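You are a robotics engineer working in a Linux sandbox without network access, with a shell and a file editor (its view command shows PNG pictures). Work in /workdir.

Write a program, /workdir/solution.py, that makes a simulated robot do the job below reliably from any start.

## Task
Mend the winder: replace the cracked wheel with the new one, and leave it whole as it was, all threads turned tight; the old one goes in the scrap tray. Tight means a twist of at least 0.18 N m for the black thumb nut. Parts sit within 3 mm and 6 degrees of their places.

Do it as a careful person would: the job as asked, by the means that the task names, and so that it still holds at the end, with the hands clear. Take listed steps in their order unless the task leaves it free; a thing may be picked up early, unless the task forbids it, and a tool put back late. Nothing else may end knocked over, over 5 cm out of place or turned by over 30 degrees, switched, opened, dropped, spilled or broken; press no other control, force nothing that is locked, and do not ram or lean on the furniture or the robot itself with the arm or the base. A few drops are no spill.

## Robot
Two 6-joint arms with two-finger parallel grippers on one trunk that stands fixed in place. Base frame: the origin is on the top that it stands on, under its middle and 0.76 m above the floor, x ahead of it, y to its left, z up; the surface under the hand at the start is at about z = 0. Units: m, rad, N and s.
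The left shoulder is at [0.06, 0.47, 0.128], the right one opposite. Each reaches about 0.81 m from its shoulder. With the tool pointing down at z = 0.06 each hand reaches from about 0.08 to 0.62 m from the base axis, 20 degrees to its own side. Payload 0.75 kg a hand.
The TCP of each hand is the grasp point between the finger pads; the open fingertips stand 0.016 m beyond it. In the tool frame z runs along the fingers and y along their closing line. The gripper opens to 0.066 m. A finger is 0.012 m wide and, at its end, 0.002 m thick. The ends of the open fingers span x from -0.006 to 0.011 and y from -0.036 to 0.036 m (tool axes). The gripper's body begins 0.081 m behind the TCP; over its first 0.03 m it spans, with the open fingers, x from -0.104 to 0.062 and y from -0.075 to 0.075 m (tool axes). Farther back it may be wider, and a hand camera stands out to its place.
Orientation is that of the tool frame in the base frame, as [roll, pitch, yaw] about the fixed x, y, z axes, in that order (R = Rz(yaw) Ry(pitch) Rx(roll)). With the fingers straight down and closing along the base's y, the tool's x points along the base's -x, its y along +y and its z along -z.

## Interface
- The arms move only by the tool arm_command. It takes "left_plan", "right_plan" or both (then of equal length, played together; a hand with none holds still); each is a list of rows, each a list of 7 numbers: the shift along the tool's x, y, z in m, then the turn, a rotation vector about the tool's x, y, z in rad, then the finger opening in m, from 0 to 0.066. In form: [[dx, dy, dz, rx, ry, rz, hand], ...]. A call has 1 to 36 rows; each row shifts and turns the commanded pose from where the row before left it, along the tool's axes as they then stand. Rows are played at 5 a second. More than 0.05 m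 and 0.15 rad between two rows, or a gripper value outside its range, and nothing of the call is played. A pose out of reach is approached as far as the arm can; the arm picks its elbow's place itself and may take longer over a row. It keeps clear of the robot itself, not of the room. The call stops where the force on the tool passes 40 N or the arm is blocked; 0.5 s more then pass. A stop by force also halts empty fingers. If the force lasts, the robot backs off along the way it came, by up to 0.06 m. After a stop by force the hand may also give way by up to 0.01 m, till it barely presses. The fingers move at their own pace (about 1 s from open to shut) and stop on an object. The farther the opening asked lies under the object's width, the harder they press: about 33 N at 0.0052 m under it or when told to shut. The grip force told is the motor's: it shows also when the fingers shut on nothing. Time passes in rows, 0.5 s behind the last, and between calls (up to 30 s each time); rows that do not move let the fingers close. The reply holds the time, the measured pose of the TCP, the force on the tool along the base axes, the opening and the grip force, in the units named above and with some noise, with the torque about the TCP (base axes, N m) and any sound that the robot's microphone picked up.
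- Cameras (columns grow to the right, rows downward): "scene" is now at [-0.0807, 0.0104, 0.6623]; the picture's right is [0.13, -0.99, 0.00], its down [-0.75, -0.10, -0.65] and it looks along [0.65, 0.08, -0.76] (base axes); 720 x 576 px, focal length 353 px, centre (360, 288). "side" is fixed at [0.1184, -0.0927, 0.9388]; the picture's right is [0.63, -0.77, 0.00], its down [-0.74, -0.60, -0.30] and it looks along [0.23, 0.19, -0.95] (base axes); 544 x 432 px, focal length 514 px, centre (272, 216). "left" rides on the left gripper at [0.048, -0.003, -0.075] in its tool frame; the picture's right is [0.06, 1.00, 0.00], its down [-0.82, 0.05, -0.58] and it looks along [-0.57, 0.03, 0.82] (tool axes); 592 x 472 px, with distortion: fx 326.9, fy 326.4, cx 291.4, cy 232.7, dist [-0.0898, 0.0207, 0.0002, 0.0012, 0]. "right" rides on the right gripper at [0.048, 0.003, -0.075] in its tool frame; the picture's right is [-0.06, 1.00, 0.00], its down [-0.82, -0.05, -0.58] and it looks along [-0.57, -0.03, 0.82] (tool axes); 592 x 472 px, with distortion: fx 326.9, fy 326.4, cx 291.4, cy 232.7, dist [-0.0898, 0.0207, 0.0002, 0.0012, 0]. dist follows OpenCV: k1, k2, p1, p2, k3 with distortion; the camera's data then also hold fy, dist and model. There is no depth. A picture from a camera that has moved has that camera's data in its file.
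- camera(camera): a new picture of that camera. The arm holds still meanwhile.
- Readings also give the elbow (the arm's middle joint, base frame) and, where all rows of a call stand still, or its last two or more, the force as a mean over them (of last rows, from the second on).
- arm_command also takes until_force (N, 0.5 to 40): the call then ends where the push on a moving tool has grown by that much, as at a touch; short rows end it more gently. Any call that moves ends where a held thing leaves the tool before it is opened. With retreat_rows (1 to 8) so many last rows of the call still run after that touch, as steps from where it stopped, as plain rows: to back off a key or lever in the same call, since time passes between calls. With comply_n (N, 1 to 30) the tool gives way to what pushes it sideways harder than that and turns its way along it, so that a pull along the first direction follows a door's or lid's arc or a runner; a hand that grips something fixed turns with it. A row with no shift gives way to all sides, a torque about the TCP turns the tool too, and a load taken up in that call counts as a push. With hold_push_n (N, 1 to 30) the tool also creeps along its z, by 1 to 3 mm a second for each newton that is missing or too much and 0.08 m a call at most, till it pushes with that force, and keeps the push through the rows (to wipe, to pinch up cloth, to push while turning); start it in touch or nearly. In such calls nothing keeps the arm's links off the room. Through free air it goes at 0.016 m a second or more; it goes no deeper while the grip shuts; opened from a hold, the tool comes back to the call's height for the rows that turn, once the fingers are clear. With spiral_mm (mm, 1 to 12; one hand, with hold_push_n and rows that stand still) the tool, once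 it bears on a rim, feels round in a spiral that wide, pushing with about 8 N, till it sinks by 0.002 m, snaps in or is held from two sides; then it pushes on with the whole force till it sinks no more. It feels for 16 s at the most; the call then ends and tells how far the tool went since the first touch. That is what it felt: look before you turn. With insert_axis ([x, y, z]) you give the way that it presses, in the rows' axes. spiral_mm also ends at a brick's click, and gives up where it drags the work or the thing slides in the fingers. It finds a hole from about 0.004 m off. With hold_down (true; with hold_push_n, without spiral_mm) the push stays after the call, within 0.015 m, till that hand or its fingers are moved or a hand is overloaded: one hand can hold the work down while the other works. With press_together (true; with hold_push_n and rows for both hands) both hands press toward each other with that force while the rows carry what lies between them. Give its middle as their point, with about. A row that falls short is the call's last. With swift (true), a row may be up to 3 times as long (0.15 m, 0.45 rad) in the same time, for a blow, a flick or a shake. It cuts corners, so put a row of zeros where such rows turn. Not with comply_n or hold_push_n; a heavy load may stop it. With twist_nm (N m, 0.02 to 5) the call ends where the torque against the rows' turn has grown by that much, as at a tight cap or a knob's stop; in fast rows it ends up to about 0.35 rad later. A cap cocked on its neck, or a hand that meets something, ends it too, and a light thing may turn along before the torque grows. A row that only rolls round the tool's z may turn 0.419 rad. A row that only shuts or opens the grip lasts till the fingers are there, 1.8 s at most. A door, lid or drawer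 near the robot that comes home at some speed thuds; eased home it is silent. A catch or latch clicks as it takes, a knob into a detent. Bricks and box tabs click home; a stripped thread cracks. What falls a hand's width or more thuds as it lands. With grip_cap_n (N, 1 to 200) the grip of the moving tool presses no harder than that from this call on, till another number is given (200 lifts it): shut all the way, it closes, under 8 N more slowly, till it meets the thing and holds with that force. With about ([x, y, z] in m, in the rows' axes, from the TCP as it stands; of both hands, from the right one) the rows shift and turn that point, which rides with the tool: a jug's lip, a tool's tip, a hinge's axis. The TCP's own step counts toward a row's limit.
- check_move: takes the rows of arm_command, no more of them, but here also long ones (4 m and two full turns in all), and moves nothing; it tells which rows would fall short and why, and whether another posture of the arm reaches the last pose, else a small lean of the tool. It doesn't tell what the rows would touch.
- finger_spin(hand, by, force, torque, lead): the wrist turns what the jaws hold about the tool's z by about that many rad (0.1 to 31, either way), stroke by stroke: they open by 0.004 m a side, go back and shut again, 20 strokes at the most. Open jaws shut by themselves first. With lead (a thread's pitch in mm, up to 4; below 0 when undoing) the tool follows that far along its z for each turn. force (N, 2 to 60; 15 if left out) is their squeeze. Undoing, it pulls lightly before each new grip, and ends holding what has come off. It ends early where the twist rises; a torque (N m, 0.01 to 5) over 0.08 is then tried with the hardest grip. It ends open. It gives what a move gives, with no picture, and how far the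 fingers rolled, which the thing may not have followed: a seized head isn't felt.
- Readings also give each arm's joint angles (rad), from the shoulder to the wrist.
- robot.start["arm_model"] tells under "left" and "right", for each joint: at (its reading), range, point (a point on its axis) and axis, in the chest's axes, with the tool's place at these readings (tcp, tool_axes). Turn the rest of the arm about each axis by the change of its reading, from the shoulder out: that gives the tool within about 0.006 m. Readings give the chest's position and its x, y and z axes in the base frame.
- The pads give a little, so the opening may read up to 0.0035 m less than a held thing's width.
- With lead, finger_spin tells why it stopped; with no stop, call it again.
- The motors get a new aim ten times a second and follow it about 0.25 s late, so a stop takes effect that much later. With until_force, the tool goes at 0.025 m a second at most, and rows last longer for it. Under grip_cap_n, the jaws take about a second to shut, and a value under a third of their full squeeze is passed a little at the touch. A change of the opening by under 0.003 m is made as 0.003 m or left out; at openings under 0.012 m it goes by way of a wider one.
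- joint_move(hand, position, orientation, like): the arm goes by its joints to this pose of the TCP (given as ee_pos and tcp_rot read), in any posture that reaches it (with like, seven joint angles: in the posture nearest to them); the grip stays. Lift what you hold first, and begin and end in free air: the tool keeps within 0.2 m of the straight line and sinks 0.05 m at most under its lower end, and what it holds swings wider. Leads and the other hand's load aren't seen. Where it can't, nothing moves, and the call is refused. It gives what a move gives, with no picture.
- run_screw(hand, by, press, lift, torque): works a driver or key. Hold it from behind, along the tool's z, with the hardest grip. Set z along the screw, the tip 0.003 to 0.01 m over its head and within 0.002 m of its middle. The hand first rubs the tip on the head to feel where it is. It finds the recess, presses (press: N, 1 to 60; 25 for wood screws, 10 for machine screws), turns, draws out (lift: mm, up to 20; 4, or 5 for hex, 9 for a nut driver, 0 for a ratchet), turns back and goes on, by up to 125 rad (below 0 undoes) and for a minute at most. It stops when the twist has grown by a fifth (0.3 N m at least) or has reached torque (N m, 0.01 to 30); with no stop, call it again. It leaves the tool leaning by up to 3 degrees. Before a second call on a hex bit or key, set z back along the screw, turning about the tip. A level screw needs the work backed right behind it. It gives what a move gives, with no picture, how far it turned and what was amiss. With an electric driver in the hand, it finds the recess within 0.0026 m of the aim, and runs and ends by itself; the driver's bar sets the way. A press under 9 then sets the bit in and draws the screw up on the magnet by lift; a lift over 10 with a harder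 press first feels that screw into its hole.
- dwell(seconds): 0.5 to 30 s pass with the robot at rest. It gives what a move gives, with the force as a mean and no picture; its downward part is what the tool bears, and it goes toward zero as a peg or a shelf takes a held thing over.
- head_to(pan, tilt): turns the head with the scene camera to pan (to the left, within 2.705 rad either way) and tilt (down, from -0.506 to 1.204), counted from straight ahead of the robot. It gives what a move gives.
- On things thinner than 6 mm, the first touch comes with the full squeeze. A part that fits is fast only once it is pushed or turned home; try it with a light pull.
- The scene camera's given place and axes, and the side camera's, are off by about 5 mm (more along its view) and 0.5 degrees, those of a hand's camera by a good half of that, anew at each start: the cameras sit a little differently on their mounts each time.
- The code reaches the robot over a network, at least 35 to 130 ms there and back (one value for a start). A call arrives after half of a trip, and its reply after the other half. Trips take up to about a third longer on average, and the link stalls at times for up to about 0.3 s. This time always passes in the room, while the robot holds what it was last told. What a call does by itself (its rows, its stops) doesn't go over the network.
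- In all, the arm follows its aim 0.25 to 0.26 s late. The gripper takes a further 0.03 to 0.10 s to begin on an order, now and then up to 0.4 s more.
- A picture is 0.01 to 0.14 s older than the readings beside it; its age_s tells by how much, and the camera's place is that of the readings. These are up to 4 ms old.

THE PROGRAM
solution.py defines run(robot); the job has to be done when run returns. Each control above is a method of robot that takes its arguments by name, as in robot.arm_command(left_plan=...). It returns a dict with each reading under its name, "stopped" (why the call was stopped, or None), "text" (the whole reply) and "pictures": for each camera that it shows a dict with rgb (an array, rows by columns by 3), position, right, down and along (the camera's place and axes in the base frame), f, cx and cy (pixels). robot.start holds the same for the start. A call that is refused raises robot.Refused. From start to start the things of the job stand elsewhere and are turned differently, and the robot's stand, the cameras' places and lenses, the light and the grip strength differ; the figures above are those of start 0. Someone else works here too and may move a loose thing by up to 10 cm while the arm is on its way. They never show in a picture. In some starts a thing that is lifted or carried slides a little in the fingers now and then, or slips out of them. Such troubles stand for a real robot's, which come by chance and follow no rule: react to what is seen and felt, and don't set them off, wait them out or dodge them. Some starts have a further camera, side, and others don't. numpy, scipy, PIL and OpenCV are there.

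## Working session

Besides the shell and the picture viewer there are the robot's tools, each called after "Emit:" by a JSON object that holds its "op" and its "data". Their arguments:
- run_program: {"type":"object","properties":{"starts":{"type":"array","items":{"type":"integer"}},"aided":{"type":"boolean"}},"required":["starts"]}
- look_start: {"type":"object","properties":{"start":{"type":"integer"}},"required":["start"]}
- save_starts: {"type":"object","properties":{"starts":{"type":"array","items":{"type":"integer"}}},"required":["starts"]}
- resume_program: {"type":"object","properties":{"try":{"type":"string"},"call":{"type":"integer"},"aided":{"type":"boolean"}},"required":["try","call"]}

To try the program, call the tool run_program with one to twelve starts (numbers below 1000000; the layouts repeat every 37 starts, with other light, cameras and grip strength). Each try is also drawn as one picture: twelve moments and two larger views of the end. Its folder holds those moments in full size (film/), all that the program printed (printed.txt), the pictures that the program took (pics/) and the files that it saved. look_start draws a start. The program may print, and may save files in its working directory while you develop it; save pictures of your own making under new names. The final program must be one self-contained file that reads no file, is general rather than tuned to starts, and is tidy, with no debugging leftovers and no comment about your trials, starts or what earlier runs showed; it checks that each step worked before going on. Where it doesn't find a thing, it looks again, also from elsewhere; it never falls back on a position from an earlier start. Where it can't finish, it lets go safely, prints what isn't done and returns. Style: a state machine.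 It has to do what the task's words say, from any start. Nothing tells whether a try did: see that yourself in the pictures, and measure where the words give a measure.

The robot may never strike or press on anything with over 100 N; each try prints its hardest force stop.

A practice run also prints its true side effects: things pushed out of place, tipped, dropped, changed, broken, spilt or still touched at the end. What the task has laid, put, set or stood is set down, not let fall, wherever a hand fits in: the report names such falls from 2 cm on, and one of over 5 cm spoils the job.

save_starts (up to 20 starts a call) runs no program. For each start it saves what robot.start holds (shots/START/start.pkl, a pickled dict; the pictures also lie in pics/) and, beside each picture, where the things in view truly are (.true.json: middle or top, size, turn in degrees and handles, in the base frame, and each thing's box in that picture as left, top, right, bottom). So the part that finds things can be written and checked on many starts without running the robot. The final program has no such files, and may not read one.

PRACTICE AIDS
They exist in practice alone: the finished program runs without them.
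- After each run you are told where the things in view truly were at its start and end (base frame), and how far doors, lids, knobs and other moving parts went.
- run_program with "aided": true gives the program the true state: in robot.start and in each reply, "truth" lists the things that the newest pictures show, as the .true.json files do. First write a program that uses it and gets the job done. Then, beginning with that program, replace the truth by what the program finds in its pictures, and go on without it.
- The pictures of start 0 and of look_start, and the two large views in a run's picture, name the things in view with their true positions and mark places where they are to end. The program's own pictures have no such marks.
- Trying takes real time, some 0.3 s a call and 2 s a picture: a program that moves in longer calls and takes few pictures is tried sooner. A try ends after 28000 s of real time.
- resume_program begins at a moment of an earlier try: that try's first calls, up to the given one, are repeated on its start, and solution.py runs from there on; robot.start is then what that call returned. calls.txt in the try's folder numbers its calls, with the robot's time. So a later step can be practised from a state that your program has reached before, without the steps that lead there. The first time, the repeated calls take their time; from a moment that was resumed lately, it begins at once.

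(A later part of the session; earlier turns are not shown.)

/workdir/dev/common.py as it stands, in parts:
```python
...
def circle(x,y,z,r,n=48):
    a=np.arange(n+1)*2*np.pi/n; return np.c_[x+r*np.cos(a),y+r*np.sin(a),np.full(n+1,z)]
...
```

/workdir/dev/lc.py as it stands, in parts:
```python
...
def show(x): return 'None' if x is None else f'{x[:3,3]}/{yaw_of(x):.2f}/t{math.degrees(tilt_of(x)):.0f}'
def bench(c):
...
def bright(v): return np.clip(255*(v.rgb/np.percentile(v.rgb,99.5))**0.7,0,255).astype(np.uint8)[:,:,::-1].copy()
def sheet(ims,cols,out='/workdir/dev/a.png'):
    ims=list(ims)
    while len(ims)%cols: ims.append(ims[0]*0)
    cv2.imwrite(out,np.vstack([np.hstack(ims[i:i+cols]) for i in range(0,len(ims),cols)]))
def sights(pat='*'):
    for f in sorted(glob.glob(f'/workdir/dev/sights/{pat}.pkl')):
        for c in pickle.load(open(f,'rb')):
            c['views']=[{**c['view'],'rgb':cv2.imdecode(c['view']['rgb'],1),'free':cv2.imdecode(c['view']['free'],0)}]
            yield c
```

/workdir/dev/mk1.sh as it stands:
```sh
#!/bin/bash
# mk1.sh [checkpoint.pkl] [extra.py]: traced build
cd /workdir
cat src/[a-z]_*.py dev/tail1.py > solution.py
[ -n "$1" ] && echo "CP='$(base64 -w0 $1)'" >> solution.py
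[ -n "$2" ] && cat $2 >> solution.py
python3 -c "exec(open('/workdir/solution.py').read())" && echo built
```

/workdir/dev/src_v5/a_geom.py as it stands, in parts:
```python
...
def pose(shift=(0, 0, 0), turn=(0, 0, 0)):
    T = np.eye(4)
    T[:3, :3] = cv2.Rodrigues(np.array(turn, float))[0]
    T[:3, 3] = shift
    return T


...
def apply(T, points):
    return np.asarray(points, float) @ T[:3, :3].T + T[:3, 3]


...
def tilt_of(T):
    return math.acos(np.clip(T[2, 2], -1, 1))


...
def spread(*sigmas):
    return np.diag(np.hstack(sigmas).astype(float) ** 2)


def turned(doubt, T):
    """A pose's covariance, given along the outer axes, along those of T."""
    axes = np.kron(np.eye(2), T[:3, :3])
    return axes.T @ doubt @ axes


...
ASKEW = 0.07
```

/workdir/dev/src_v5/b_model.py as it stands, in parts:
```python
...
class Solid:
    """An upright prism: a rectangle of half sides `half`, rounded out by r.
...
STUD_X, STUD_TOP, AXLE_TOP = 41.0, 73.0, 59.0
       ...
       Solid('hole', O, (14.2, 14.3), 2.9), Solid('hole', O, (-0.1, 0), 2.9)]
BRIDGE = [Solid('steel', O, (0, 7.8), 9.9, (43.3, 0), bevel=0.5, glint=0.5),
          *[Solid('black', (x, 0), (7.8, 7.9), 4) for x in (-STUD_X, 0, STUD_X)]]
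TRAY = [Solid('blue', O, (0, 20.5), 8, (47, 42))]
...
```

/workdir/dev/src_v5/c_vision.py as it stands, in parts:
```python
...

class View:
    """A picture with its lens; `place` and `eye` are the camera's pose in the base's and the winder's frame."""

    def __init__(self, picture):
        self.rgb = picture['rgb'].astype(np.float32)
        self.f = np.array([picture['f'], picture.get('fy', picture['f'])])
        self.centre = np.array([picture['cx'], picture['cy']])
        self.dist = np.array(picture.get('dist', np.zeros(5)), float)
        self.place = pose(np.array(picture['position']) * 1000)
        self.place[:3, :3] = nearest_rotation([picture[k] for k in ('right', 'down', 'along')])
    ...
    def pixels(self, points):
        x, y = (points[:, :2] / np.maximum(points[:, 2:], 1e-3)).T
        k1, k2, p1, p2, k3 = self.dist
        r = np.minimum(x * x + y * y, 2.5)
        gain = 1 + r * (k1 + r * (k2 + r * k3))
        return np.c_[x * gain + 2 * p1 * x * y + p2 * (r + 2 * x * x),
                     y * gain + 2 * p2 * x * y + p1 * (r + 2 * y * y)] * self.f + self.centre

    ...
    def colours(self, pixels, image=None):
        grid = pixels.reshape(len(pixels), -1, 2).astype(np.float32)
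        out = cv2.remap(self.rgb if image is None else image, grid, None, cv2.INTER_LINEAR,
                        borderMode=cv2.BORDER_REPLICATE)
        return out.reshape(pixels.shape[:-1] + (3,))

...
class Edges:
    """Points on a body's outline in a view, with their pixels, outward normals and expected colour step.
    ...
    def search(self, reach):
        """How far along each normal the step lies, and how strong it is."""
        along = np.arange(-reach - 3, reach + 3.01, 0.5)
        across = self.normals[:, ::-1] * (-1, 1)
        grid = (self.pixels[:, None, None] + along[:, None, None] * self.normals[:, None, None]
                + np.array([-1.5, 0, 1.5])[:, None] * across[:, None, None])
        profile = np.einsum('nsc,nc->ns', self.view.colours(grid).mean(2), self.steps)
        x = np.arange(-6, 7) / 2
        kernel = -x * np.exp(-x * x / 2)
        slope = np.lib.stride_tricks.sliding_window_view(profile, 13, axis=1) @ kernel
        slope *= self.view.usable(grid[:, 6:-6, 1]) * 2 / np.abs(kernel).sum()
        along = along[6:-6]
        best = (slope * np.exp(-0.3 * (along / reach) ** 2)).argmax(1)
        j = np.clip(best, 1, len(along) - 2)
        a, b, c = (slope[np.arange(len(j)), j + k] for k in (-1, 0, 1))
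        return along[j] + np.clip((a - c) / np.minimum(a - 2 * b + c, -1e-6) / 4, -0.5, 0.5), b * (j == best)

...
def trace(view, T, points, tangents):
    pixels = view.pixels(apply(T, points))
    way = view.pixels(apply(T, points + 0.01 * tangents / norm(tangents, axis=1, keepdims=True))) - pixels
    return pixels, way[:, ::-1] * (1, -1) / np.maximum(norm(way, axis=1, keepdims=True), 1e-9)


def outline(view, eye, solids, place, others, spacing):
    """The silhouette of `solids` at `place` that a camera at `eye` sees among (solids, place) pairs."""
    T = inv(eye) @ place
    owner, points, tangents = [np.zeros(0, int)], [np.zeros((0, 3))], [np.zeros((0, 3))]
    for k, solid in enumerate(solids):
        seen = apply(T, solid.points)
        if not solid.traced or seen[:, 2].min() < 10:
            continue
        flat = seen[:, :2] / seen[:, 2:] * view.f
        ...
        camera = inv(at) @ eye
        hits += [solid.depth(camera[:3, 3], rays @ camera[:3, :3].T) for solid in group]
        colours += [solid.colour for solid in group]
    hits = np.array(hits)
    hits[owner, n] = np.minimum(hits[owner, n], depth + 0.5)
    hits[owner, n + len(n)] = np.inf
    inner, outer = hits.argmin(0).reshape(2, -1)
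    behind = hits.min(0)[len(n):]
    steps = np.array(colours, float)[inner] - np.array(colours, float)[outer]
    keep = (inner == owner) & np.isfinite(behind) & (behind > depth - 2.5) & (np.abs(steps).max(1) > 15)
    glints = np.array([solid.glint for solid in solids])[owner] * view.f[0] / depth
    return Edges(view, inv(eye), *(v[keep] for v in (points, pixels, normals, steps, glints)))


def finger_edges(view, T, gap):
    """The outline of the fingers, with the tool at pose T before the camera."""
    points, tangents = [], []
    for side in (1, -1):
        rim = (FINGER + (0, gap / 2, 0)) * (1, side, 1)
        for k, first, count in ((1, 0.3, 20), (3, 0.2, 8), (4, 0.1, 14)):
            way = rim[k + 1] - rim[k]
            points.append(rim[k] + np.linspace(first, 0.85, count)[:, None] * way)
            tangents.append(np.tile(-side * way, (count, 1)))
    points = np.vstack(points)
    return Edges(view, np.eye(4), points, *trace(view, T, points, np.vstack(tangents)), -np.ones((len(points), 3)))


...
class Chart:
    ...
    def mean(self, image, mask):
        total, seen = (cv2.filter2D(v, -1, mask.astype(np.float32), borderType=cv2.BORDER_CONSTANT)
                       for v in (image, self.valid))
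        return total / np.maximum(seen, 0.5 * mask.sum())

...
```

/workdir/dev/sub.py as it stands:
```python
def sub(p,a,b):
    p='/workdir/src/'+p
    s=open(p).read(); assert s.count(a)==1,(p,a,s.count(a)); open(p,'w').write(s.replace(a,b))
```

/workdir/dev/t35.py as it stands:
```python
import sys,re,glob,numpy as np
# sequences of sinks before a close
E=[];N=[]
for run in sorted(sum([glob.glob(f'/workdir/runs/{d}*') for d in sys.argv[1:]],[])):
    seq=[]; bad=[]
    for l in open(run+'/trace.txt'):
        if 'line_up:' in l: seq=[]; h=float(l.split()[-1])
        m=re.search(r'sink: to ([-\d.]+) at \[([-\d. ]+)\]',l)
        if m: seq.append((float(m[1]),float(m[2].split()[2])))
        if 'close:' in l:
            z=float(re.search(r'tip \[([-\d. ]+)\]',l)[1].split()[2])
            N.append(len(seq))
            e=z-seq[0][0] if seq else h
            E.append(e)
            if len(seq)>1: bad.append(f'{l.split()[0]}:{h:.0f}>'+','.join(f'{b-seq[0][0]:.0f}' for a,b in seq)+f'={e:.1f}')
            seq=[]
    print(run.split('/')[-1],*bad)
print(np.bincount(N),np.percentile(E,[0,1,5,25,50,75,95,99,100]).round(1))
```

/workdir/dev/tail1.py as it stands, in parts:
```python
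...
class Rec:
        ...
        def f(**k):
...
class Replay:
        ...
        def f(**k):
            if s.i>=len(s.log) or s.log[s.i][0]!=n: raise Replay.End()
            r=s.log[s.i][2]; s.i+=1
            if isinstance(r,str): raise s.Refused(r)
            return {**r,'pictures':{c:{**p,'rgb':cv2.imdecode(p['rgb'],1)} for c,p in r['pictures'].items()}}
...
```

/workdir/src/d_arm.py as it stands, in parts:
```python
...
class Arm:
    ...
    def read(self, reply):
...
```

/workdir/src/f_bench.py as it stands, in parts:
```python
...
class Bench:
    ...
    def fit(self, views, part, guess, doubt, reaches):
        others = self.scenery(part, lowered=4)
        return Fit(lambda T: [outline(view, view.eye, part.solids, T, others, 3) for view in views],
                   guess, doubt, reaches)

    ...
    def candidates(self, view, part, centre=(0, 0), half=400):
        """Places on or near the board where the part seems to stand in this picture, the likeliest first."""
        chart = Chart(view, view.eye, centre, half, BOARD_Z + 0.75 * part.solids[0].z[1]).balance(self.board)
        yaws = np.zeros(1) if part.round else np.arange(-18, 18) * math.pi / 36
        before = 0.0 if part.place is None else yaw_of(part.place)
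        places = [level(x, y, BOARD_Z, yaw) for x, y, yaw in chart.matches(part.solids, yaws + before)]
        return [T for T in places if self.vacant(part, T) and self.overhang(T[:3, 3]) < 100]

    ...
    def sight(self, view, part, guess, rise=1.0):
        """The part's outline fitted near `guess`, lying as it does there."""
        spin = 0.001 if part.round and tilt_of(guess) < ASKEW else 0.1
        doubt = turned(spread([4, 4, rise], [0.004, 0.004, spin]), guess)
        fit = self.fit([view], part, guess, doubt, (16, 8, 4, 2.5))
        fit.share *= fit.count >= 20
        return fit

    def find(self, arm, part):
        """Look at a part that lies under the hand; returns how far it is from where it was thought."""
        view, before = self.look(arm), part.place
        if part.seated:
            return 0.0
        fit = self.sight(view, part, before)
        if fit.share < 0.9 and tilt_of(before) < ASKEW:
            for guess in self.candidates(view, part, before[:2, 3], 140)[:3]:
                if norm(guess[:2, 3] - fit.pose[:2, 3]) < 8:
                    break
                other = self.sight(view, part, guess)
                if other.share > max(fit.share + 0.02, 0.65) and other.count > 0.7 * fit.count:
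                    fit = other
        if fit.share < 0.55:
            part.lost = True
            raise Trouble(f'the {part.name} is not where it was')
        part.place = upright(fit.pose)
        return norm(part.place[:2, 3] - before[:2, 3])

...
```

```bash
cd /workdir/dev; cat > t37.py <<'EOF'
exec(open('lc.py').read())
import sys
want=[('026_start118',229),('026_start112',237),('026_start112',234)]
ims=[]
for c in sights('026*'):
    if (c['run'],c['call']) not in want or c['name']!='bridge': continue
    b,(v,),p=bench(c); f=b.sight(v,p,c['guess']); e=f.edges[0]
    m=v.pixels(apply(inv(v.eye)@f.pose,[(20,0,7.8)]))[0].astype(int); S=6
    crop=bright(v)[max(m[1]-60,0):max(m[1]-60,0)+120,m[0]-36:m[0]+36]; im=cv2.resize(crop,None,fx=S,fy=S,interpolation=cv2.INTER_CUBIC)
    off,st=e.search(4)
    for px,n,o,s,g in zip(e.pixels,e.normals,off,st,f.good):
        q=(px-(m[0]-36,max(m[1]-60,0))+.5)*S
        cv2.circle(im,tuple(q.astype(int)),1,(0,255,0) if g else (0,0,255),-1); cv2.circle(im,tuple((q+o*n*S).astype(int)),1,(255,255,0),-1)
    ims.append(im)
    print(c['run'],c['call'],show(f.pose))
    for side in (-1,1):
        k=np.argmin(norm(e.points-(20,side*9.9,4),axis=1))
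        prof=v.colours((e.pixels[k]+np.arange(-5,6)[:,None]*e.normals[k])[None])[0]
        print(e.points[k],off[k].round(1),st[k].round(1)); print(prof.T.round().astype(int))
sheet(ims,3)
EOF
python3 t37.py
```

```text
026_start112 234 [-76.9 -34.6   8.6]/-1.57/t0
[20.4 -9.9  7.3] -0.0 9.5
[[ 90  91  91  87  99 165 201 132  97  98 100]
 [ 93  95  95  91 102 169 204 132  95  94  97]
 [ 94  96  95  93 105 171 205 128  85  80  80]]
[19.8  9.9  7.3] 1.5 2.3
[[78 74 65 58 40 16 10 14 15 16 18]
 [82 80 74 69 50 23 16 18 20 21 23]
 [82 79 70 63 42 16  7 10 10 11 13]]
026_start112 237 [-77.3 -34.5   8.5]/-1.57/t0
[19.6 -9.9  7.3] 1.6 7.8
[[ 67  63  66 122 188 135  81  76  80  81  83]
 [ 68  65  70 127 192 137  81  75  78  78  81]
 [ 70  67  73 132 198 138  76  63  64  65  66]]
[20.2  9.9  7.3] 3.5 1.7
[[55 55 51 45 50 55 28  6  5  4  5]
 [59 57 56 53 63 70 41 14 11 13 13]
 [58 58 57 52 59 64 34  8  4  4  3]]
026_start118 229 [103.9 133.6   8.5]/-1.58/t0
[19.9 -9.9  7.3] 4.0 8.8
[[114 116 116 115 118 142 167 146  98  74  77]
 [116 118 118 116 119 143 168 147  96  69  70]
 [122 124 124 122 126 151 177 152  97  63  60]]
[20.6  9.9  7.3] 3.9 6.5
[[ 95  83  68  49  32  25  26  30  39  52  64]
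 [ 97  86  70  50  31  24  25  28  35  47  59]
 [102  89  71  49  29  20  20  22  28  39  49]]
```

View /workdir/dev/a.png

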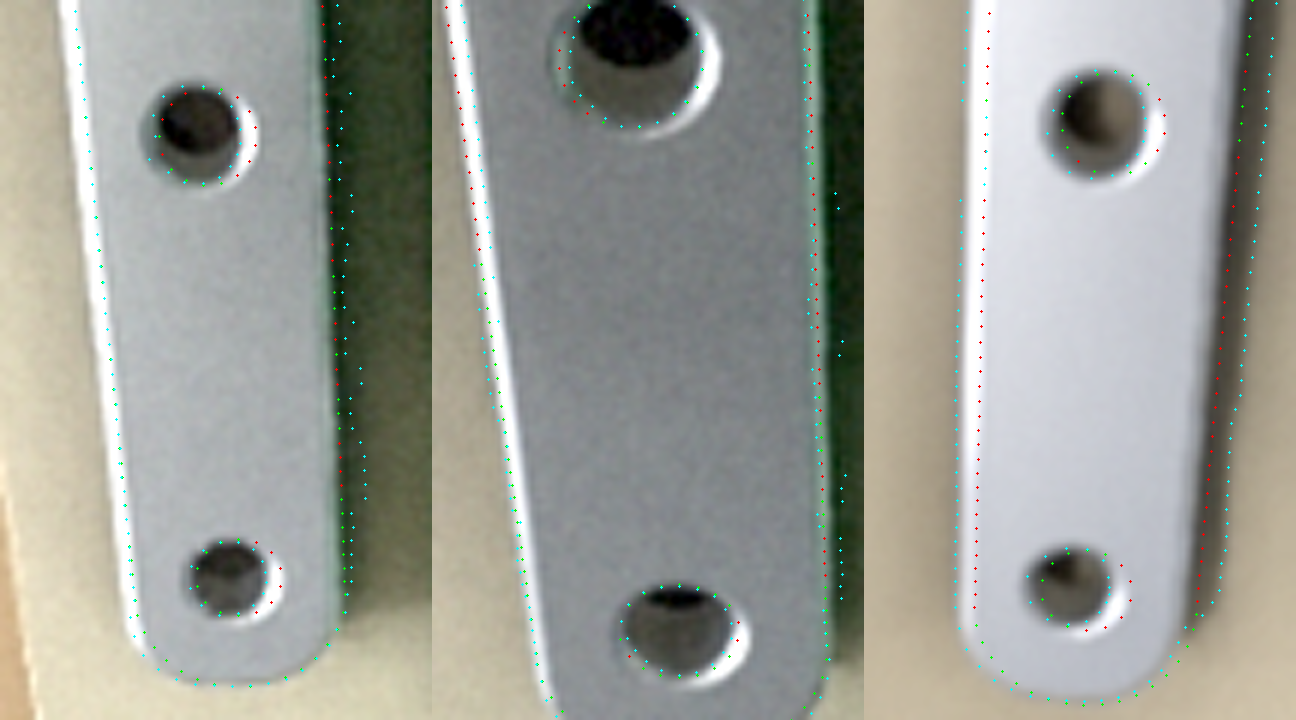

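```bash
cd /workdir/dev; grep "candidates: bridge" ../runs/026_start118/trace.txt | sed -n 1,3p | cut -c1-150; (ls ../runs | grep "^025\|^026" | grep -v "start118\|start112" | OMP_NUM_THREADS=1 OPENBLAS_NUM_THREADS=1 xargs -P 2 -n 1 python3 mksights.py 2>&1 | grep "^02" | tr '\n' ' '); du -sh sights
```

```text
 229   450  candidates: bridge ['[103.6 133.7   9. ]/-1.57', '[243.6 101.7   9. ]/-2.97', '[103.6 193.7   9. ]/-1.57', '[185.6  91.7   9. ]/-2.97']
 232   456  candidates: bridge ['[102. 134.   9.]/-1.57']
 248   513  candidates: bridge ['[103.5 134.7   9. ]/-1.57', '[243.5 102.7   9. ]/-2.88', '[103.5 194.7   9. ]/-1.57', '[187.5  86.7   9. ]/-2.79']
025_start100 45 025_start101 45 025_start102 45 025_start104 45 025_start105 45 025_start103 52 025_start106 45 025_start108 45 025_start107 45 025_start109 47 025_start111 45 025_start110 45 026_start113 47 026_start114 45 026_start115 45 026_start116 45 026_start117 45 026_start119 45 026_start120 45 026_start121 45 026_start122 51 026_start123 45 474M	sights
```

```bash
cd /workdir/dev; cat > t38.py <<'EOF'
exec(open('lc.py').read())
import sys,os
K=os.environ.get('K','bridge').split(',')
def tone(c,c0): return c*(80+c0)/(c.mean(-1,keepdims=True)+c0) if c0 else c
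P={}
def init(self, view, frame, points, pixels, normals, steps, glints=0.0):
    self.view, self.frame, self.points, self.pixels, self.normals = view, frame, points, pixels, normals
    self.glints = np.broadcast_to(glints, len(points))
    steps = steps - P['m'] * steps.mean(1, keepdims=True)
    self.steps = steps / norm(steps, axis=1, keepdims=True)
Edges.__init__=init
src=open('/workdir/src/c_vision.py').read()
o=src[src.index('def outline'):src.index('def finger_edges')]
o=o.replace("keep = (inner == owner) & np.isfinite(behind) & (behind > depth - 2.5) & (np.abs(steps).max(1) > 15)","keep = (inner == owner) & np.isfinite(behind) & (behind > depth - 2.5) & (np.abs(steps).max(1) > 15)\n    C=tone(np.array(colours,float),P['c0']); steps=C[inner]-C[outer]")
exec(o)
V=eval(sys.argv[1]); R={}
for c in sights(sys.argv[2] if len(sys.argv)>2 else '02[156]*'):
    if not any(k in c['name'] for k in K): continue
    if c['kind']=='sight' and norm(c['res'][2][:2,3]-c['guess'][:2,3])>0 and c['res'][0]<0.41: kind='moved'
    elif c['kind']=='sight': kind='seat' if c['rise']>1 else 'sight'
    else: kind='load'
    if c['run']=='026_start118' and c['call']>300: continue
    b,(v,),p=bench(c); rgb=v.rgb
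    for var in V:
        P['c0'],P['m']=var[:2]; v.rgb=tone(rgb,P['c0'])
        if len(var)>2:
            BRIDGE[0]=Solid('steel', O, (var[2], 7.8), var[4], (43.3, 0), bevel=0.5, glint=var[3])
            BRIDGE[1:]=[Solid('black', (x, 0), (7.8, 7.9), var[5]) for x in (-STUD_X, 0, STUD_X)]
        if kind!='load':
            f=b.sight(v,p,c['guess'],c['rise']); d=f.pose[:3,3]-(c['guess'] if kind=='seat' else c['res'][2])[:3,3]; z=f.pose[2,3]
        else:
            f=b.fit([v],p,c['guess'],turned(spread([2,.3,1.6],[.005,.01,.005]),c['held']),(10,5,2.5,2.5)); d=f.pose[:3,3]-c['res'][:3,3]; z=d[2]
        R.setdefault((p.name.split()[-1],kind),{}).setdefault(var,[]).append((f.share,norm(d[:2]),z))
for k,r in R.items():
    print(k,len(r[V[0]]))
    for var,x in r.items():
        x=np.array(x); print('   ',var,'sh',np.percentile(x[:,0]*100,[0,5,20,50,100]).round().astype(int),'dxy',np.percentile(x[:,1],[50,90,100]),'z',np.percentile(x[:,2],[0,10,50,90,100]))
EOF
export OMP_NUM_THREADS=1; python3 t38.py "[(0,.8),(60,.8),(30,.8),(15,.8),(15,.5),(7,.5),(7,.8)]"
```

```text
('bridge', 'load') 145
    (0, 0.8) sh [52 75 78 81 89] dxy [0.  0.  0.2] z [-0.1 -0.   0.   0.   0.4]
    (60, 0.8) sh [66 78 80 82 90] dxy [0.1 0.5 1.5] z [-1.3 -0.5 -0.   0.6  1.2]
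    (30, 0.8) sh [69 78 80 82 91] dxy [0.1 0.6 1.5] z [-1.3 -0.7 -0.1  0.6  1.2]
    (15, 0.8) sh [75 79 81 82 92] dxy [0.1 0.7 1.5] z [-1.4 -0.7 -0.1  0.6  1.2]
    (15, 0.5) sh [76 77 80 82 90] dxy [0.1 0.7 1.5] z [-1.3 -0.7 -0.1  0.6  1.4]
    (7, 0.5) sh [72 77 80 82 89] dxy [0.2 0.7 1.6] z [-1.5 -0.7 -0.1  0.7  1.8]
    (7, 0.8) sh [72 78 81 83 91] dxy [0.2 0.7 1.6] z [-1.6 -0.7 -0.1  0.6  1.9]
('bridge', 'sight') 128
    (0, 0.8) sh [42 66 82 88 98] dxy [0.  0.  0.6] z [ 7.1  7.9  8.8  9.7 11.4]
    (60, 0.8) sh [80 84 86 89 99] dxy [0.3 1.  1.6] z [ 6.7  7.7  8.6  9.7 11.8]
    (30, 0.8) sh [79 81 84 86 97] dxy [0.4 1.  1.4] z [ 6.6  7.6  8.6  9.6 11.3]
    (15, 0.8) sh [77 80 82 84 94] dxy [0.5 1.  1.4] z [ 6.3  7.5  8.6  9.6 11.2]
    (15, 0.5) sh [77 80 82 85 94] dxy [0.4 1.  1.4] z [ 6.3  7.5  8.6  9.6 11.2]
    (7, 0.5) sh [76 79 81 83 92] dxy [0.6 1.1 1.4] z [ 6.2  7.5  8.6  9.6 11.2]
    (7, 0.8) sh [76 79 80 82 90] dxy [0.6 1.1 1.4] z [ 6.2  7.5  8.6  9.6 11.2]
('bridge', 'seat') 29
    (0, 0.8) sh [86 89 91 95 98] dxy [0.7 1.1 1.5] z [51.1 51.5 52.2 53.4 54.2]
    (60, 0.8) sh [60 90 92 94 99] dxy [0.6 1.1 1.1] z [50.6 51.4 52.4 53.6 53.9]
    (30, 0.8) sh [61 88 91 93 98] dxy [0.6 1.1 1.2] z [50.6 51.4 52.3 53.4 53.9]
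    (15, 0.8) sh [85 89 90 91 96] dxy [0.6 1.  1.2] z [50.6 51.3 52.3 53.3 53.9]
    (15, 0.5) sh [87 89 90 92 96] dxy [0.6 0.9 1.1] z [50.6 51.3 52.3 53.1 53.9]
    (7, 0.5) sh [85 89 89 91 96] dxy [0.6 1.  1.2] z [50.6 51.3 52.3 53.3 53.9]
    (7, 0.8) sh [86 87 89 90 95] dxy [0.6 1.  1.2] z [50.6 51.3 52.3 53.1 53.9]
('bridge', 'moved') 4
    (0, 0.8) sh [ 9 11 19 32 40] dxy [0. 0. 0.] z [ 7.8  8.1  9.2 39.8 52.8]
    (60, 0.8) sh [ 0  5 20 34 85] dxy [0.9 2.  2.4] z [ 7.8  8.1  9.1 40.1 53.2]
    (30, 0.8) sh [ 0  5 20 34 84] dxy [0.5 1.1 1.2] z [ 7.7  8.   9.1 40.2 53.3]
    (15, 0.8) sh [ 0  5 19 33 83] dxy [0.9 1.2 1.3] z [ 7.7  8.   9.1 40.3 53.5]
    (15, 0.5) sh [ 0  5 20 33 84] dxy [0.9 1.4 1.4] z [ 7.7  8.   9.1 40.3 53.4]
    (7, 0.5) sh [ 7 11 24 38 84] dxy [1.1 1.5 1.6] z [ 7.7  8.   9.1 40.3 53.5]
    (7, 0.8) sh [ 7 11 24 38 84] dxy [1.  1.5 1.6] z [ 7.7  8.   9.1 40.3 53.5]
```

```bash
cd /workdir/dev; export OMP_NUM_THREADS=1; (K=nut python3 t38.py "[(0,.8),(60,.8),(30,.8),(15,.5)]" > /tmp/o1 &  K=wheel,tray python3 t38.py "[(0,.8),(60,.8),(30,.8),(15,.5)]" > /tmp/o2; wait); cat /tmp/o1 /tmp/o2
```

```text
('nut', 'load') 284
    (0, 0.8) sh [ 63  74  79  84 100] dxy [0. 0. 0.] z [-0.  -0.   0.   0.   0.1]
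    (60, 0.8) sh [ 61  75  80  85 100] dxy [0.2 0.3 0.5] z [-1.  -0.6 -0.3 -0.2  0.1]
    (30, 0.8) sh [ 64  76  81  86 100] dxy [0.3 0.4 0.8] z [-1.6 -0.9 -0.5 -0.3  0.1]
    (15, 0.5) sh [ 66  76  80  85 100] dxy [0.3 0.5 0.9] z [-1.8 -1.1 -0.7 -0.4  0. ]
('nut', 'sight') 226
    (0, 0.8) sh [ 70  73  76  80 100] dxy [0. 0. 0.] z [ 7.3  7.9  8.4  9.4 10.3]
    (60, 0.8) sh [61 71 75 80 99] dxy [0.1 0.2 0.2] z [ 6.8  7.5  8.1  9.  10.4]
    (30, 0.8) sh [56 69 74 79 97] dxy [0.2 0.3 0.4] z [ 6.4  7.3  8.   8.8 10.4]
    (15, 0.5) sh [53 66 73 78 96] dxy [0.2 0.3 0.4] z [ 6.3  7.2  7.8  8.7 10.3]
('nut', 'seat') 56
    (0, 0.8) sh [67 69 76 82 96] dxy [0.4 0.5 0.7] z [57.8 58.2 58.7 59.4 59.6]
    (60, 0.8) sh [69 72 79 83 96] dxy [0.5 0.7 1. ] z [57.5 57.8 58.2 58.9 59.2]
    (30, 0.8) sh [65 70 76 82 94] dxy [0.6 0.9 1.1] z [57.1 57.6 58.  58.5 58.9]
    (15, 0.5) sh [68 70 75 80 94] dxy [0.7 1.  1.2] z [56.6 57.3 57.8 58.2 58.7]
('wheel', 'load') 205
    (0, 0.8) sh [ 79  88  91  95 100] dxy [0. 0. 0.] z [-0. -0.  0.  0.  0.]
    (60, 0.8) sh [ 82  88  90  94 100] dxy [0.1 0.2 0.4] z [-0.6 -0.3 -0.   0.2  0.5]
    (30, 0.8) sh [ 79  86  90  94 100] dxy [0.1 0.3 0.5] z [-0.7 -0.4 -0.   0.3  0.6]
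    (15, 0.5) sh [ 76  83  89  93 100] dxy [0.2 0.3 0.5] z [-0.8 -0.5 -0.   0.3  0.7]
('tray', 'sight') 87
    (0, 0.8) sh [88 89 90 91 95] dxy [0. 0. 0.] z [ 6.7  8.   9.3 10.3 11.2]
    (60, 0.8) sh [87 88 89 90 94] dxy [0.1 0.1 0.1] z [ 6.7  7.9  9.3 10.3 11.2]
    (30, 0.8) sh [87 88 89 90 93] dxy [0.1 0.1 0.1] z [ 6.7  8.   9.4 10.4 11.2]
    (15, 0.5) sh [87 88 89 90 95] dxy [0.1 0.1 0.1] z [ 6.7  8.   9.4 10.4 11.3]
('wheel', 'sight') 120
    (0, 0.8) sh [ 83  85  88  93 100] dxy [0. 0. 0.] z [ 7.5  7.9  8.9 14.  15.5]
    (60, 0.8) sh [ 68  71  80  87 100] dxy [0.1 0.3 0.6] z [ 6.8  7.8  8.7 14.5 15.9]
    (30, 0.8) sh [ 62  68  76  83 100] dxy [0.2 0.4 0.7] z [ 6.7  7.7  8.6 14.6 16. ]
    (15, 0.5) sh [ 58  67  74  82 100] dxy [0.2 0.5 0.8] z [ 6.6  7.5  8.3 14.7 16.1]
('wheel', 'seat') 29
    (0, 0.8) sh [ 87  90  92  95 100] dxy [0.5 0.7 0.9] z [24.  24.9 26.5 27.2 27.3]
    (60, 0.8) sh [81 86 90 92 98] dxy [0.6 0.9 1.2] z [24.2 25.2 26.7 27.7 27.9]
    (30, 0.8) sh [80 83 87 90 97] dxy [0.6 1.1 1.3] z [24.4 25.3 26.9 28.1 28.3]
    (15, 0.5) sh [72 78 85 88 97] dxy [0.7 1.2 1.3] z [24.5 25.6 27.2 28.9 29.1]
```

```bash
cd /workdir/dev; export OMP_NUM_THREADS=1; (python3 t38.py "[(20,.8,0,.5,9.9,4),(20,.8,0,.25,9.9,4),(20,.8,0,.25,10.1,3.7),(20,.8,0,.5,10.1,3.7)]" > /tmp/o1 &  python3 t38.py "[(20,.8,6.8,.5,9.9,4),(20,.8,6.8,.25,10.1,3.7),(20,.8,4,.25,10.1,3.7),(20,.8,6.8,.5,10.1,3.7)]" > /tmp/o2; wait); cat /tmp/o1 /tmp/o2
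```

```text
('bridge', 'load') 145
    (20, 0.8, 0, 0.5, 9.9, 4) sh [76 78 80 82 91] dxy [0.1 0.7 1.5] z [-1.3 -0.7 -0.1  0.6  1.5]
    (20, 0.8, 0, 0.25, 9.9, 4) sh [75 78 80 82 92] dxy [0.1 0.7 1.6] z [-1.3 -0.7 -0.   0.6  1.7]
    (20, 0.8, 0, 0.25, 10.1, 3.7) sh [69 79 82 85 92] dxy [0.2 0.6 1.3] z [-1.9 -0.7  0.   0.6  1.3]
    (20, 0.8, 0, 0.5, 10.1, 3.7) sh [77 80 82 85 92] dxy [0.2 0.7 1.3] z [-1.8 -0.7  0.1  0.7  1.3]
('bridge', 'sight') 128
    (20, 0.8, 0, 0.5, 9.9, 4) sh [77 81 83 85 96] dxy [0.5 1.  1.4] z [ 6.4  7.5  8.6  9.6 11.2]
    (20, 0.8, 0, 0.25, 9.9, 4) sh [75 80 82 85 94] dxy [0.5 1.  1.4] z [ 6.6  7.7  8.9  9.8 11.3]
    (20, 0.8, 0, 0.25, 10.1, 3.7) sh [ 87  89  90  93 100] dxy [0.3 0.8 1.1] z [ 6.6  7.8  8.7  9.5 11. ]
    (20, 0.8, 0, 0.5, 10.1, 3.7) sh [ 87  89  91  93 100] dxy [0.3 0.8 1.1] z [ 6.5  7.7  8.6  9.4 11. ]
('bridge', 'seat') 29
    (20, 0.8, 0, 0.5, 9.9, 4) sh [86 89 90 92 98] dxy [0.6 1.  1.2] z [50.6 51.3 52.4 53.4 53.9]
    (20, 0.8, 0, 0.25, 9.9, 4) sh [84 87 90 91 97] dxy [0.6 0.9 1.2] z [51.  51.6 52.5 53.5 53.9]
    (20, 0.8, 0, 0.25, 10.1, 3.7) sh [88 91 94 97 99] dxy [0.7 1.1 1.2] z [51.  51.3 52.4 53.5 53.7]
    (20, 0.8, 0, 0.5, 10.1, 3.7) sh [ 90  92  95  97 100] dxy [0.7 1.1 1.2] z [50.7 51.3 52.4 53.7 53.9]
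('bridge', 'moved') 4
    (20, 0.8, 0, 0.5, 9.9, 4) sh [ 0  4 17 31 83] dxy [0.6 1.2 1.3] z [ 7.8  8.1  9.1 40.2 53.4]
    (20, 0.8, 0, 0.25, 9.9, 4) sh [ 0  5 19 32 82] dxy [0.6 1.2 1.2] z [ 7.8  8.1  9.1 40.2 53.3]
    (20, 0.8, 0, 0.25, 10.1, 3.7) sh [ 0  5 20 34 87] dxy [0.7 1.1 1.2] z [ 7.9  8.2  9.1 38.9 51.5]
    (20, 0.8, 0, 0.5, 10.1, 3.7) sh [ 0  5 21 35 89] dxy [0.7 1.2 1.4] z [ 7.7  8.   9.1 39.1 51.7]
('bridge', 'load') 145
    (20, 0.8, 6.8, 0.5, 9.9, 4) sh [76 78 80 82 91] dxy [0.1 0.7 1.5] z [-1.3 -0.7 -0.   0.6  1.5]
    (20, 0.8, 6.8, 0.25, 10.1, 3.7) sh [69 79 82 85 92] dxy [0.2 0.6 1.3] z [-1.9 -0.7  0.   0.6  1.3]
    (20, 0.8, 4, 0.25, 10.1, 3.7) sh [69 79 82 85 92] dxy [0.2 0.6 1.3] z [-1.9 -0.7  0.   0.6  1.3]
    (20, 0.8, 6.8, 0.5, 10.1, 3.7) sh [77 80 82 85 92] dxy [0.2 0.7 1.3] z [-1.8 -0.7  0.1  0.7  1.3]
('bridge', 'sight') 128
    (20, 0.8, 6.8, 0.5, 9.9, 4) sh [77 81 83 85 96] dxy [0.5 1.  1.4] z [ 6.4  7.5  8.6  9.6 11.2]
    (20, 0.8, 6.8, 0.25, 10.1, 3.7) sh [ 87  89  90  93 100] dxy [0.3 0.8 1.1] z [ 6.6  7.8  8.7  9.5 11. ]
    (20, 0.8, 4, 0.25, 10.1, 3.7) sh [ 87  89  90  93 100] dxy [0.3 0.8 1.1] z [ 6.6  7.8  8.7  9.5 11. ]
    (20, 0.8, 6.8, 0.5, 10.1, 3.7) sh [ 87  89  91  93 100] dxy [0.3 0.8 1.1] z [ 6.5  7.7  8.6  9.4 11. ]
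('bridge', 'seat') 29
    (20, 0.8, 6.8, 0.5, 9.9, 4) sh [88 90 90 92 98] dxy [0.6 1.  1.2] z [50.6 51.3 52.3 53.4 53.9]
    (20, 0.8, 6.8, 0.25, 10.1, 3.7) sh [91 92 94 97 99] dxy [0.7 1.1 1.2] z [51.  51.4 52.4 53.5 53.7]
    (20, 0.8, 4, 0.25, 10.1, 3.7) sh [76 91 94 97 99] dxy [0.7 1.1 1.2] z [51.  51.2 52.4 53.5 53.7]
    (20, 0.8, 6.8, 0.5, 10.1, 3.7) sh [ 92  93  95  97 100] dxy [0.7 1.1 1.2] z [50.7 51.3 52.4 53.7 53.9]
('bridge', 'moved') 4
    (20, 0.8, 6.8, 0.5, 9.9, 4) sh [ 0  4 17 31 75] dxy [0.6 1.2 1.2] z [ 7.8  8.1  9.1 38.9 51.5]
    (20, 0.8, 6.8, 0.25, 10.1, 3.7) sh [ 0  5 20 34 88] dxy [0.7 1.1 1.2] z [ 7.9  8.2  9.1 39.  51.7]
    (20, 0.8, 4, 0.25, 10.1, 3.7) sh [ 0  5 20 34 82] dxy [0.8 1.1 1.2] z [ 7.9  8.2  9.1 38.6 51.1]
    (20, 0.8, 6.8, 0.5, 10.1, 3.7) sh [ 0  5 21 35 91] dxy [0.7 1.3 1.4] z [ 7.7  8.   9.1 39.5 52.4]
```

```bash
cd /workdir/dev; cat > /tmp/e3.py <<'EOF'
exec(open('/workdir/dev/sub.py').read())
sub('b_model.py',"""BRIDGE = [Solid('steel', O, (0, 7.8), 9.9, (43.3, 0), bevel=0.5, glint=0.5),
          *[Solid('black', (x, 0), (7.8, 7.9), 4) for x in (-STUD_X, 0, STUD_X)]]""","""BRIDGE = [Solid('steel', O, (0, 7.8), 10.1, (43.3, 0), bevel=0.5, glint=0.5),
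          *[Solid('black', (x, 0), (7.8, 7.9), 3.7) for x in (-STUD_X, 0, STUD_X)]]""")
sub('c_vision.py',"""class View:
""",'''def evened(rgb):
    """Colours with most of their brightness taken out, so that glints and shadows count for little."""
    return rgb * 100 / (rgb.mean(-1, keepdims=True) + 20)


class View:
''')
sub('c_vision.py',"""        profile = np.einsum('nsc,nc->ns', self.view.colours(grid).mean(2), self.steps)
""","""        colours = self.view.colours(grid).mean(2)
        profile = np.einsum('nsc,nc->ns', evened(colours) if self.glints.any() else colours, self.steps)
""")
sub('c_vision.py',"""    steps = np.array(colours, float)[inner] - np.array(colours, float)[outer]
    keep = (inner == owner) & np.isfinite(behind) & (behind > depth - 2.5) & (np.abs(steps).max(1) > 15)
    glints = np.array([solid.glint for solid in solids])[owner] * view.f[0] / depth
""","""    inside, outside = np.array(colours, float)[[inner, outer],]
    keep = (inner == owner) & np.isfinite(behind) & (behind > depth - 2.5) & (np.abs(inside - outside).max(1) > 15)
    glints = np.array([solid.glint for solid in solids])[owner] * view.f[0] / depth
    steps = evened(inside) - evened(outside) if glints[keep].any() else inside - outside
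""")
sub('f_bench.py',"""        fit = self.sight(view, part, before)
        if fit.share < 0.9 and tilt_of(before) < ASKEW:
            for guess in self.candidates(view, part, before[:2, 3], 140)[:3]:
                if norm(guess[:2, 3] - fit.pose[:2, 3]) < 8:
                    break
""","""        fit, least = self.sight(view, part, before), 0.55
        if fit.share < 0.9 and tilt_of(before) < ASKEW:
            for guess in self.candidates(view, part, before[:2, 3], 140)[:3]:
                if norm(guess[:2, 3] - fit.pose[:2, 3]) < 8:
                    least = 0.4  # its colour shows there too
                    break
""")
sub('f_bench.py',"""        if fit.share < 0.55:
            part.lost = True""","""        if fit.share < least:
            part.lost = True""")
EOF
python3 /tmp/e3.py; sed -i 's/np.array(colours, float)\[\[inner, outer\],\]/(np.array(colours, float)[k] for k in (inner, outer))/' ../src/c_vision.py
cat > t39.py <<'EOF'
exec(open('lc.py').read())
R={}
for c in sights('02[156]*'):
    if c['name']!='bridge' or (c['run']=='026_start118' and c['call']>300): continue
    b,(v,),p=bench(c)
    if c['kind']=='sight':
        f=b.sight(v,p,c['guess'],c['rise']); k='seat' if c['rise']>1 else 'sight'
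    else:
        f=b.fit([v],p,c['guess'],turned(spread([2,.3,1.6],[.005,.01,.005]),c['held']),(10,5,2.5,2.5)); k='load'
    R.setdefault(k,[]).append(f.share)
for k,x in R.items(): print(k,(np.sort(x)[:8]*100).round())
EOF
export OMP_NUM_THREADS=1; (python3 t39.py > /tmp/o1 & K=bridge python3 t28.py $(ls cases | sed 's/.pkl//') > /tmp/o2 2>&1; wait); cat /tmp/o1; cut -c1-120 /tmp/o2
```

```text
load [75. 77. 78. 79. 79. 80. 80. 80.]
sight [ 0. 34. 35. 86. 86. 87. 88. 88.]
seat [89. 89. 92. 93. 93. 94. 94. 94.]
182 bridge [-88.  30.] 21s true 
      648 [-86.9  32.1  13.4] t0 lift 0.0  
      374 [-87.1  32.2  16.5] t19 lift 0.0  
556 bridge [-73.  25.] 24s true [-74.  24.  13.]t0 
      794 [-73.7  25.1  13.3] t0 lift 0.0  
      192 [-72.5  10.   13.3] t0 lift 0.0  
272 bridge [-73.  -1.] 23s true [-81.  -6.  13.]t0 
      784 [-81.3  -4.9  13.3] t0 lift 0.0  
      423 [-81.1  -5.1  16.8] t20 lift 0.0  
342 bridge [ -38. -156.] 23s true [ -40. -157.   13.]t0 
      750 [ -40.1 -156.8   13.1] t0 lift 0.0  
      244 [ -25.9 -156.9   13.4] t0 lift 0.0  
405 bridge [  -3. -156.] 24s true [  -2. -157.   13.]t0 
      713 [  -2.2 -156.4   13.5] t0 lift 0.0  
      252 [  12.2 -156.4   13. ] t0 lift 0.0  
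501 bridge [ -9. -35.] 24s true [ -5. -61.  33.]t90 
      214 [ -6.  -60.5  38.8] t97 lift -5.0  
      123 [ 18.4 -77.5  39.5] t92 lift 0.0  
539 bridge [-91.  21.] 24s true [-80.  15.  13.]t0 
      802 [-80.5  16.2  13.4] t0 lift 0.0  
      523 [-80.5  16.2  16.4] t157 lift 0.0  
556 bridge [-79.  16.] 22s true [-80.  15.  13.]t0 
      803 [-80.4  15.9  13.4] t0 lift 0.0  
      173 [-81.   29.8  13.2] t0 lift 0.0  
586 bridge [121. 197.] 21s true [119. 197.  13.]t0 
      707 [121.1 196.7  13.1] t0 lift 0.0  
      216 [120.6 214.2  13. ] t0 lift 0.0  
603 bridge [123. 197.] 21s true [119. 197.  13.]t0 
      670 [120.5 197.2  13. ] t0 lift 0.0  
      183 [120.  217.7  13.4] t0 lift 0.0  
```

```bash
cd /workdir; python3 dev/odd.py 026 | grep -v "bridge" | cut -c1-170; python3 dev/t35.py 026 | cut -c1-200
```

```text
## 026_start112 winder shares [0.64 0.76 0.92] counts [  7. 200.]
 255   486  best_reach: left 420 options, least 1.13 -> 4.28 [-75.6 -31.3  27.1]/1.57/t180 24.60 18.60
 255   486  best_reach: right 420 options, least 1.13 -> 4.28 [-75.6 -31.3  27.1]/1.57/t180 24.60 18.60
 277   555   best_reach: left 360 options, least 0.00 -> 0.66 [ 91.6 200.2  27.1]/-1.56/t180 24.60 [ 92.  204.    9.1]/1.57
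## 026_start113 winder shares [0.81 0.83 0.93] counts [ 16. 215.]
  22    47  line_up: 8 calls miss [ 0.  -0.3] h 13.5
 189   369 sight: scrap tray 0.90/154 [  8.1 192.2   9.5]/-0.01 from [  2. 196.   9.]/-0.00
## 026_start114 winder shares [0.54 0.68 0.91] counts [ 11. 214.]
## 026_start115 winder shares [0.5  0.68 0.93] counts [  5. 215.]
 141   287  look 0.88/70 0.88/70 0.00/0 jump [0. 0. 0.] tip [-80.7 125.1  24.3] yaw 2.36 tilt 0.5 gap 24.8 held [-2.5  0.2  2. ] [-0.6 -0.1 -0. ]
## 026_start116 winder shares [0.63 0.68 0.9 ] counts [ 16. 195.]
 561   857  line_up: 10 calls miss [-1.2  0.7] h -2.4
## 026_start117 winder shares [0.42 0.67 0.89] counts [  6. 204.]
 191   375  sight: new wheel 1.00/151 [ -12.3 -185.7    8.6]/-1.57 from [ -18. -186.    9.]/-1.57
## 026_start118 winder shares [0.59 0.6  0.88] counts [ 11. 178.]
## 026_start119 winder shares [0.44 0.82 0.93] counts [  7. 219.]
 195   382  sight: new wheel 0.99/148 [ -14.9 -185.9    8.9]/-1.57 from [ -20. -184.    9.]/-1.57
## 026_start120 winder shares [0.43 0.68 0.92] counts [  7. 232.]
 128   257   look 0.74/57 0.74/57 0.94/183 jump [0.2 0.2 0.2] tip [-40.8   0.3  92.6] yaw 1.69 tilt 1.2 gap 24.6 held [-2.8  0.2  5.8] [-0.8 -0.8 -0. ]
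 132   266  look 0.89/70 0.87/68 0.00/0 jump [0. 0. 0.] tip [ 86.2 117.7  33.4] yaw 0.78 tilt 1.5 gap 24.6 held [-2.9  0.2  9.8] [-0.8 -0.7 -0. ]
## 026_start121 winder shares [0.56 0.75 0.92] counts [  9.  225.5]
## 026_start122 winder shares [0.26 0.66 0.87] counts [ 10. 193.]
 521   840  line_up: 14 calls miss [ 0.4 -0.6] h 3.3
## 026_start123 winder shares [0.45 0.66 0.92] counts [  5.  204.5]
026_start112 38:6>4,-4,-2=-2.0 46:6>3,0=0.6 69:3>-4,-2=-1.5 275:14>4,2,0=0.2
026_start113 430:4>3,-2=-1.7 563:-2>-4,0=0.6
026_start114
026_start115 55:5>2,1=1.1 500:3>3,-4,-3=-2.7
026_start116 31:3>3,1=1.3 220:13>2,0=0.7 564:-2>3,-2=-2.4
026_start117
026_start118 63:4>-3,-3=-3.0 108:3>-3,-3,0=0.4 211:15>2,-0=-0.6
026_start119 48:4>-3,0=0.5 171:14>3,0=0.2 274:-2>-3,-0=-0.3
026_start120 166:14>2,-0=-0.2 312:2>-3,-2=-1.8
026_start121 42:4>-3,-1=-2.0
026_start122 46:3>3,-2=-2.4 204:13>4,-1=-0.6
026_start123 433:-3>3,-0=-0.3
[250 149  19   4] [-3.  -2.7 -1.9 -0.6  0.4  1.2  2.   2.2  2.9]
```

```bash
cd /workdir/dev; cat > t40.py <<'EOF'
import sys,re,glob,numpy as np
first={}
for run in sorted(sum([glob.glob(f'/workdir/runs/{d}*') for d in sys.argv[1:]],[])):
    held=None; out=[]
    try: L=open(run+'/trace.txt').read().split('\n')
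    except FileNotFoundError: continue
    for l in L:
        if 'carry_off' in l and 'TROUBLE' not in l: held=None; name=' '.join(l.split()[4:]); off='unscrew' if l[11:].startswith(' carry') and 'nut' in l else ''
        if ' held [' in l:
            v=[np.array(x.split(),float) for x in re.findall(r'\[([-\d. ]+)\]',l)]; h=v[2]
            if held is None: first.setdefault(name.split()[-1]+off,[]).append(h[2])
            elif np.abs(h-held).max()>1.8: out.append(f'{l.split()[0]} {name} {held[::2]}>{h[::2]}')
            held=h
    if out: print(run.split('/')[-1],*out)
for k,x in first.items(): print(k,len(x),np.percentile(x,[0,5,25,50,75,95,100]).round(1))
EOF
python3 t40.py 021 025 026
```

```text
021_start8 197 cracked wheel [-0.5 -0.5]>[-0.3  3. ]
026_start115 141 near nut [-2.2 -1.7]>[-2.5  2. ] 235 bridge [0.1 0.2]>[-0.5  2.1]
026_start120 132 near nut [-2.8  5.8]>[-2.9  9.8]
nutunscrew 58 [-6.9 -1.6  0.   1.6  2.7  4.2  5.8]
bridge 59 [-3.7 -2.7 -1.  -0.1  0.4  2.   2.6]
wheel 59 [-1.8 -1.7 -1.  -0.2  0.5  1.4  4.6]
nut 56 [-2.1 -1.3 -0.6 -0.2  1.1  1.7  2.7]
```

```bash
cd /workdir; dev/mk1.sh; rm -rf dev/src_v5; cp -r src dev/src_v5; df -h /workdir | tail -1
```

```text
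built
/dev/vda        252G   15G   67G  18% /
```

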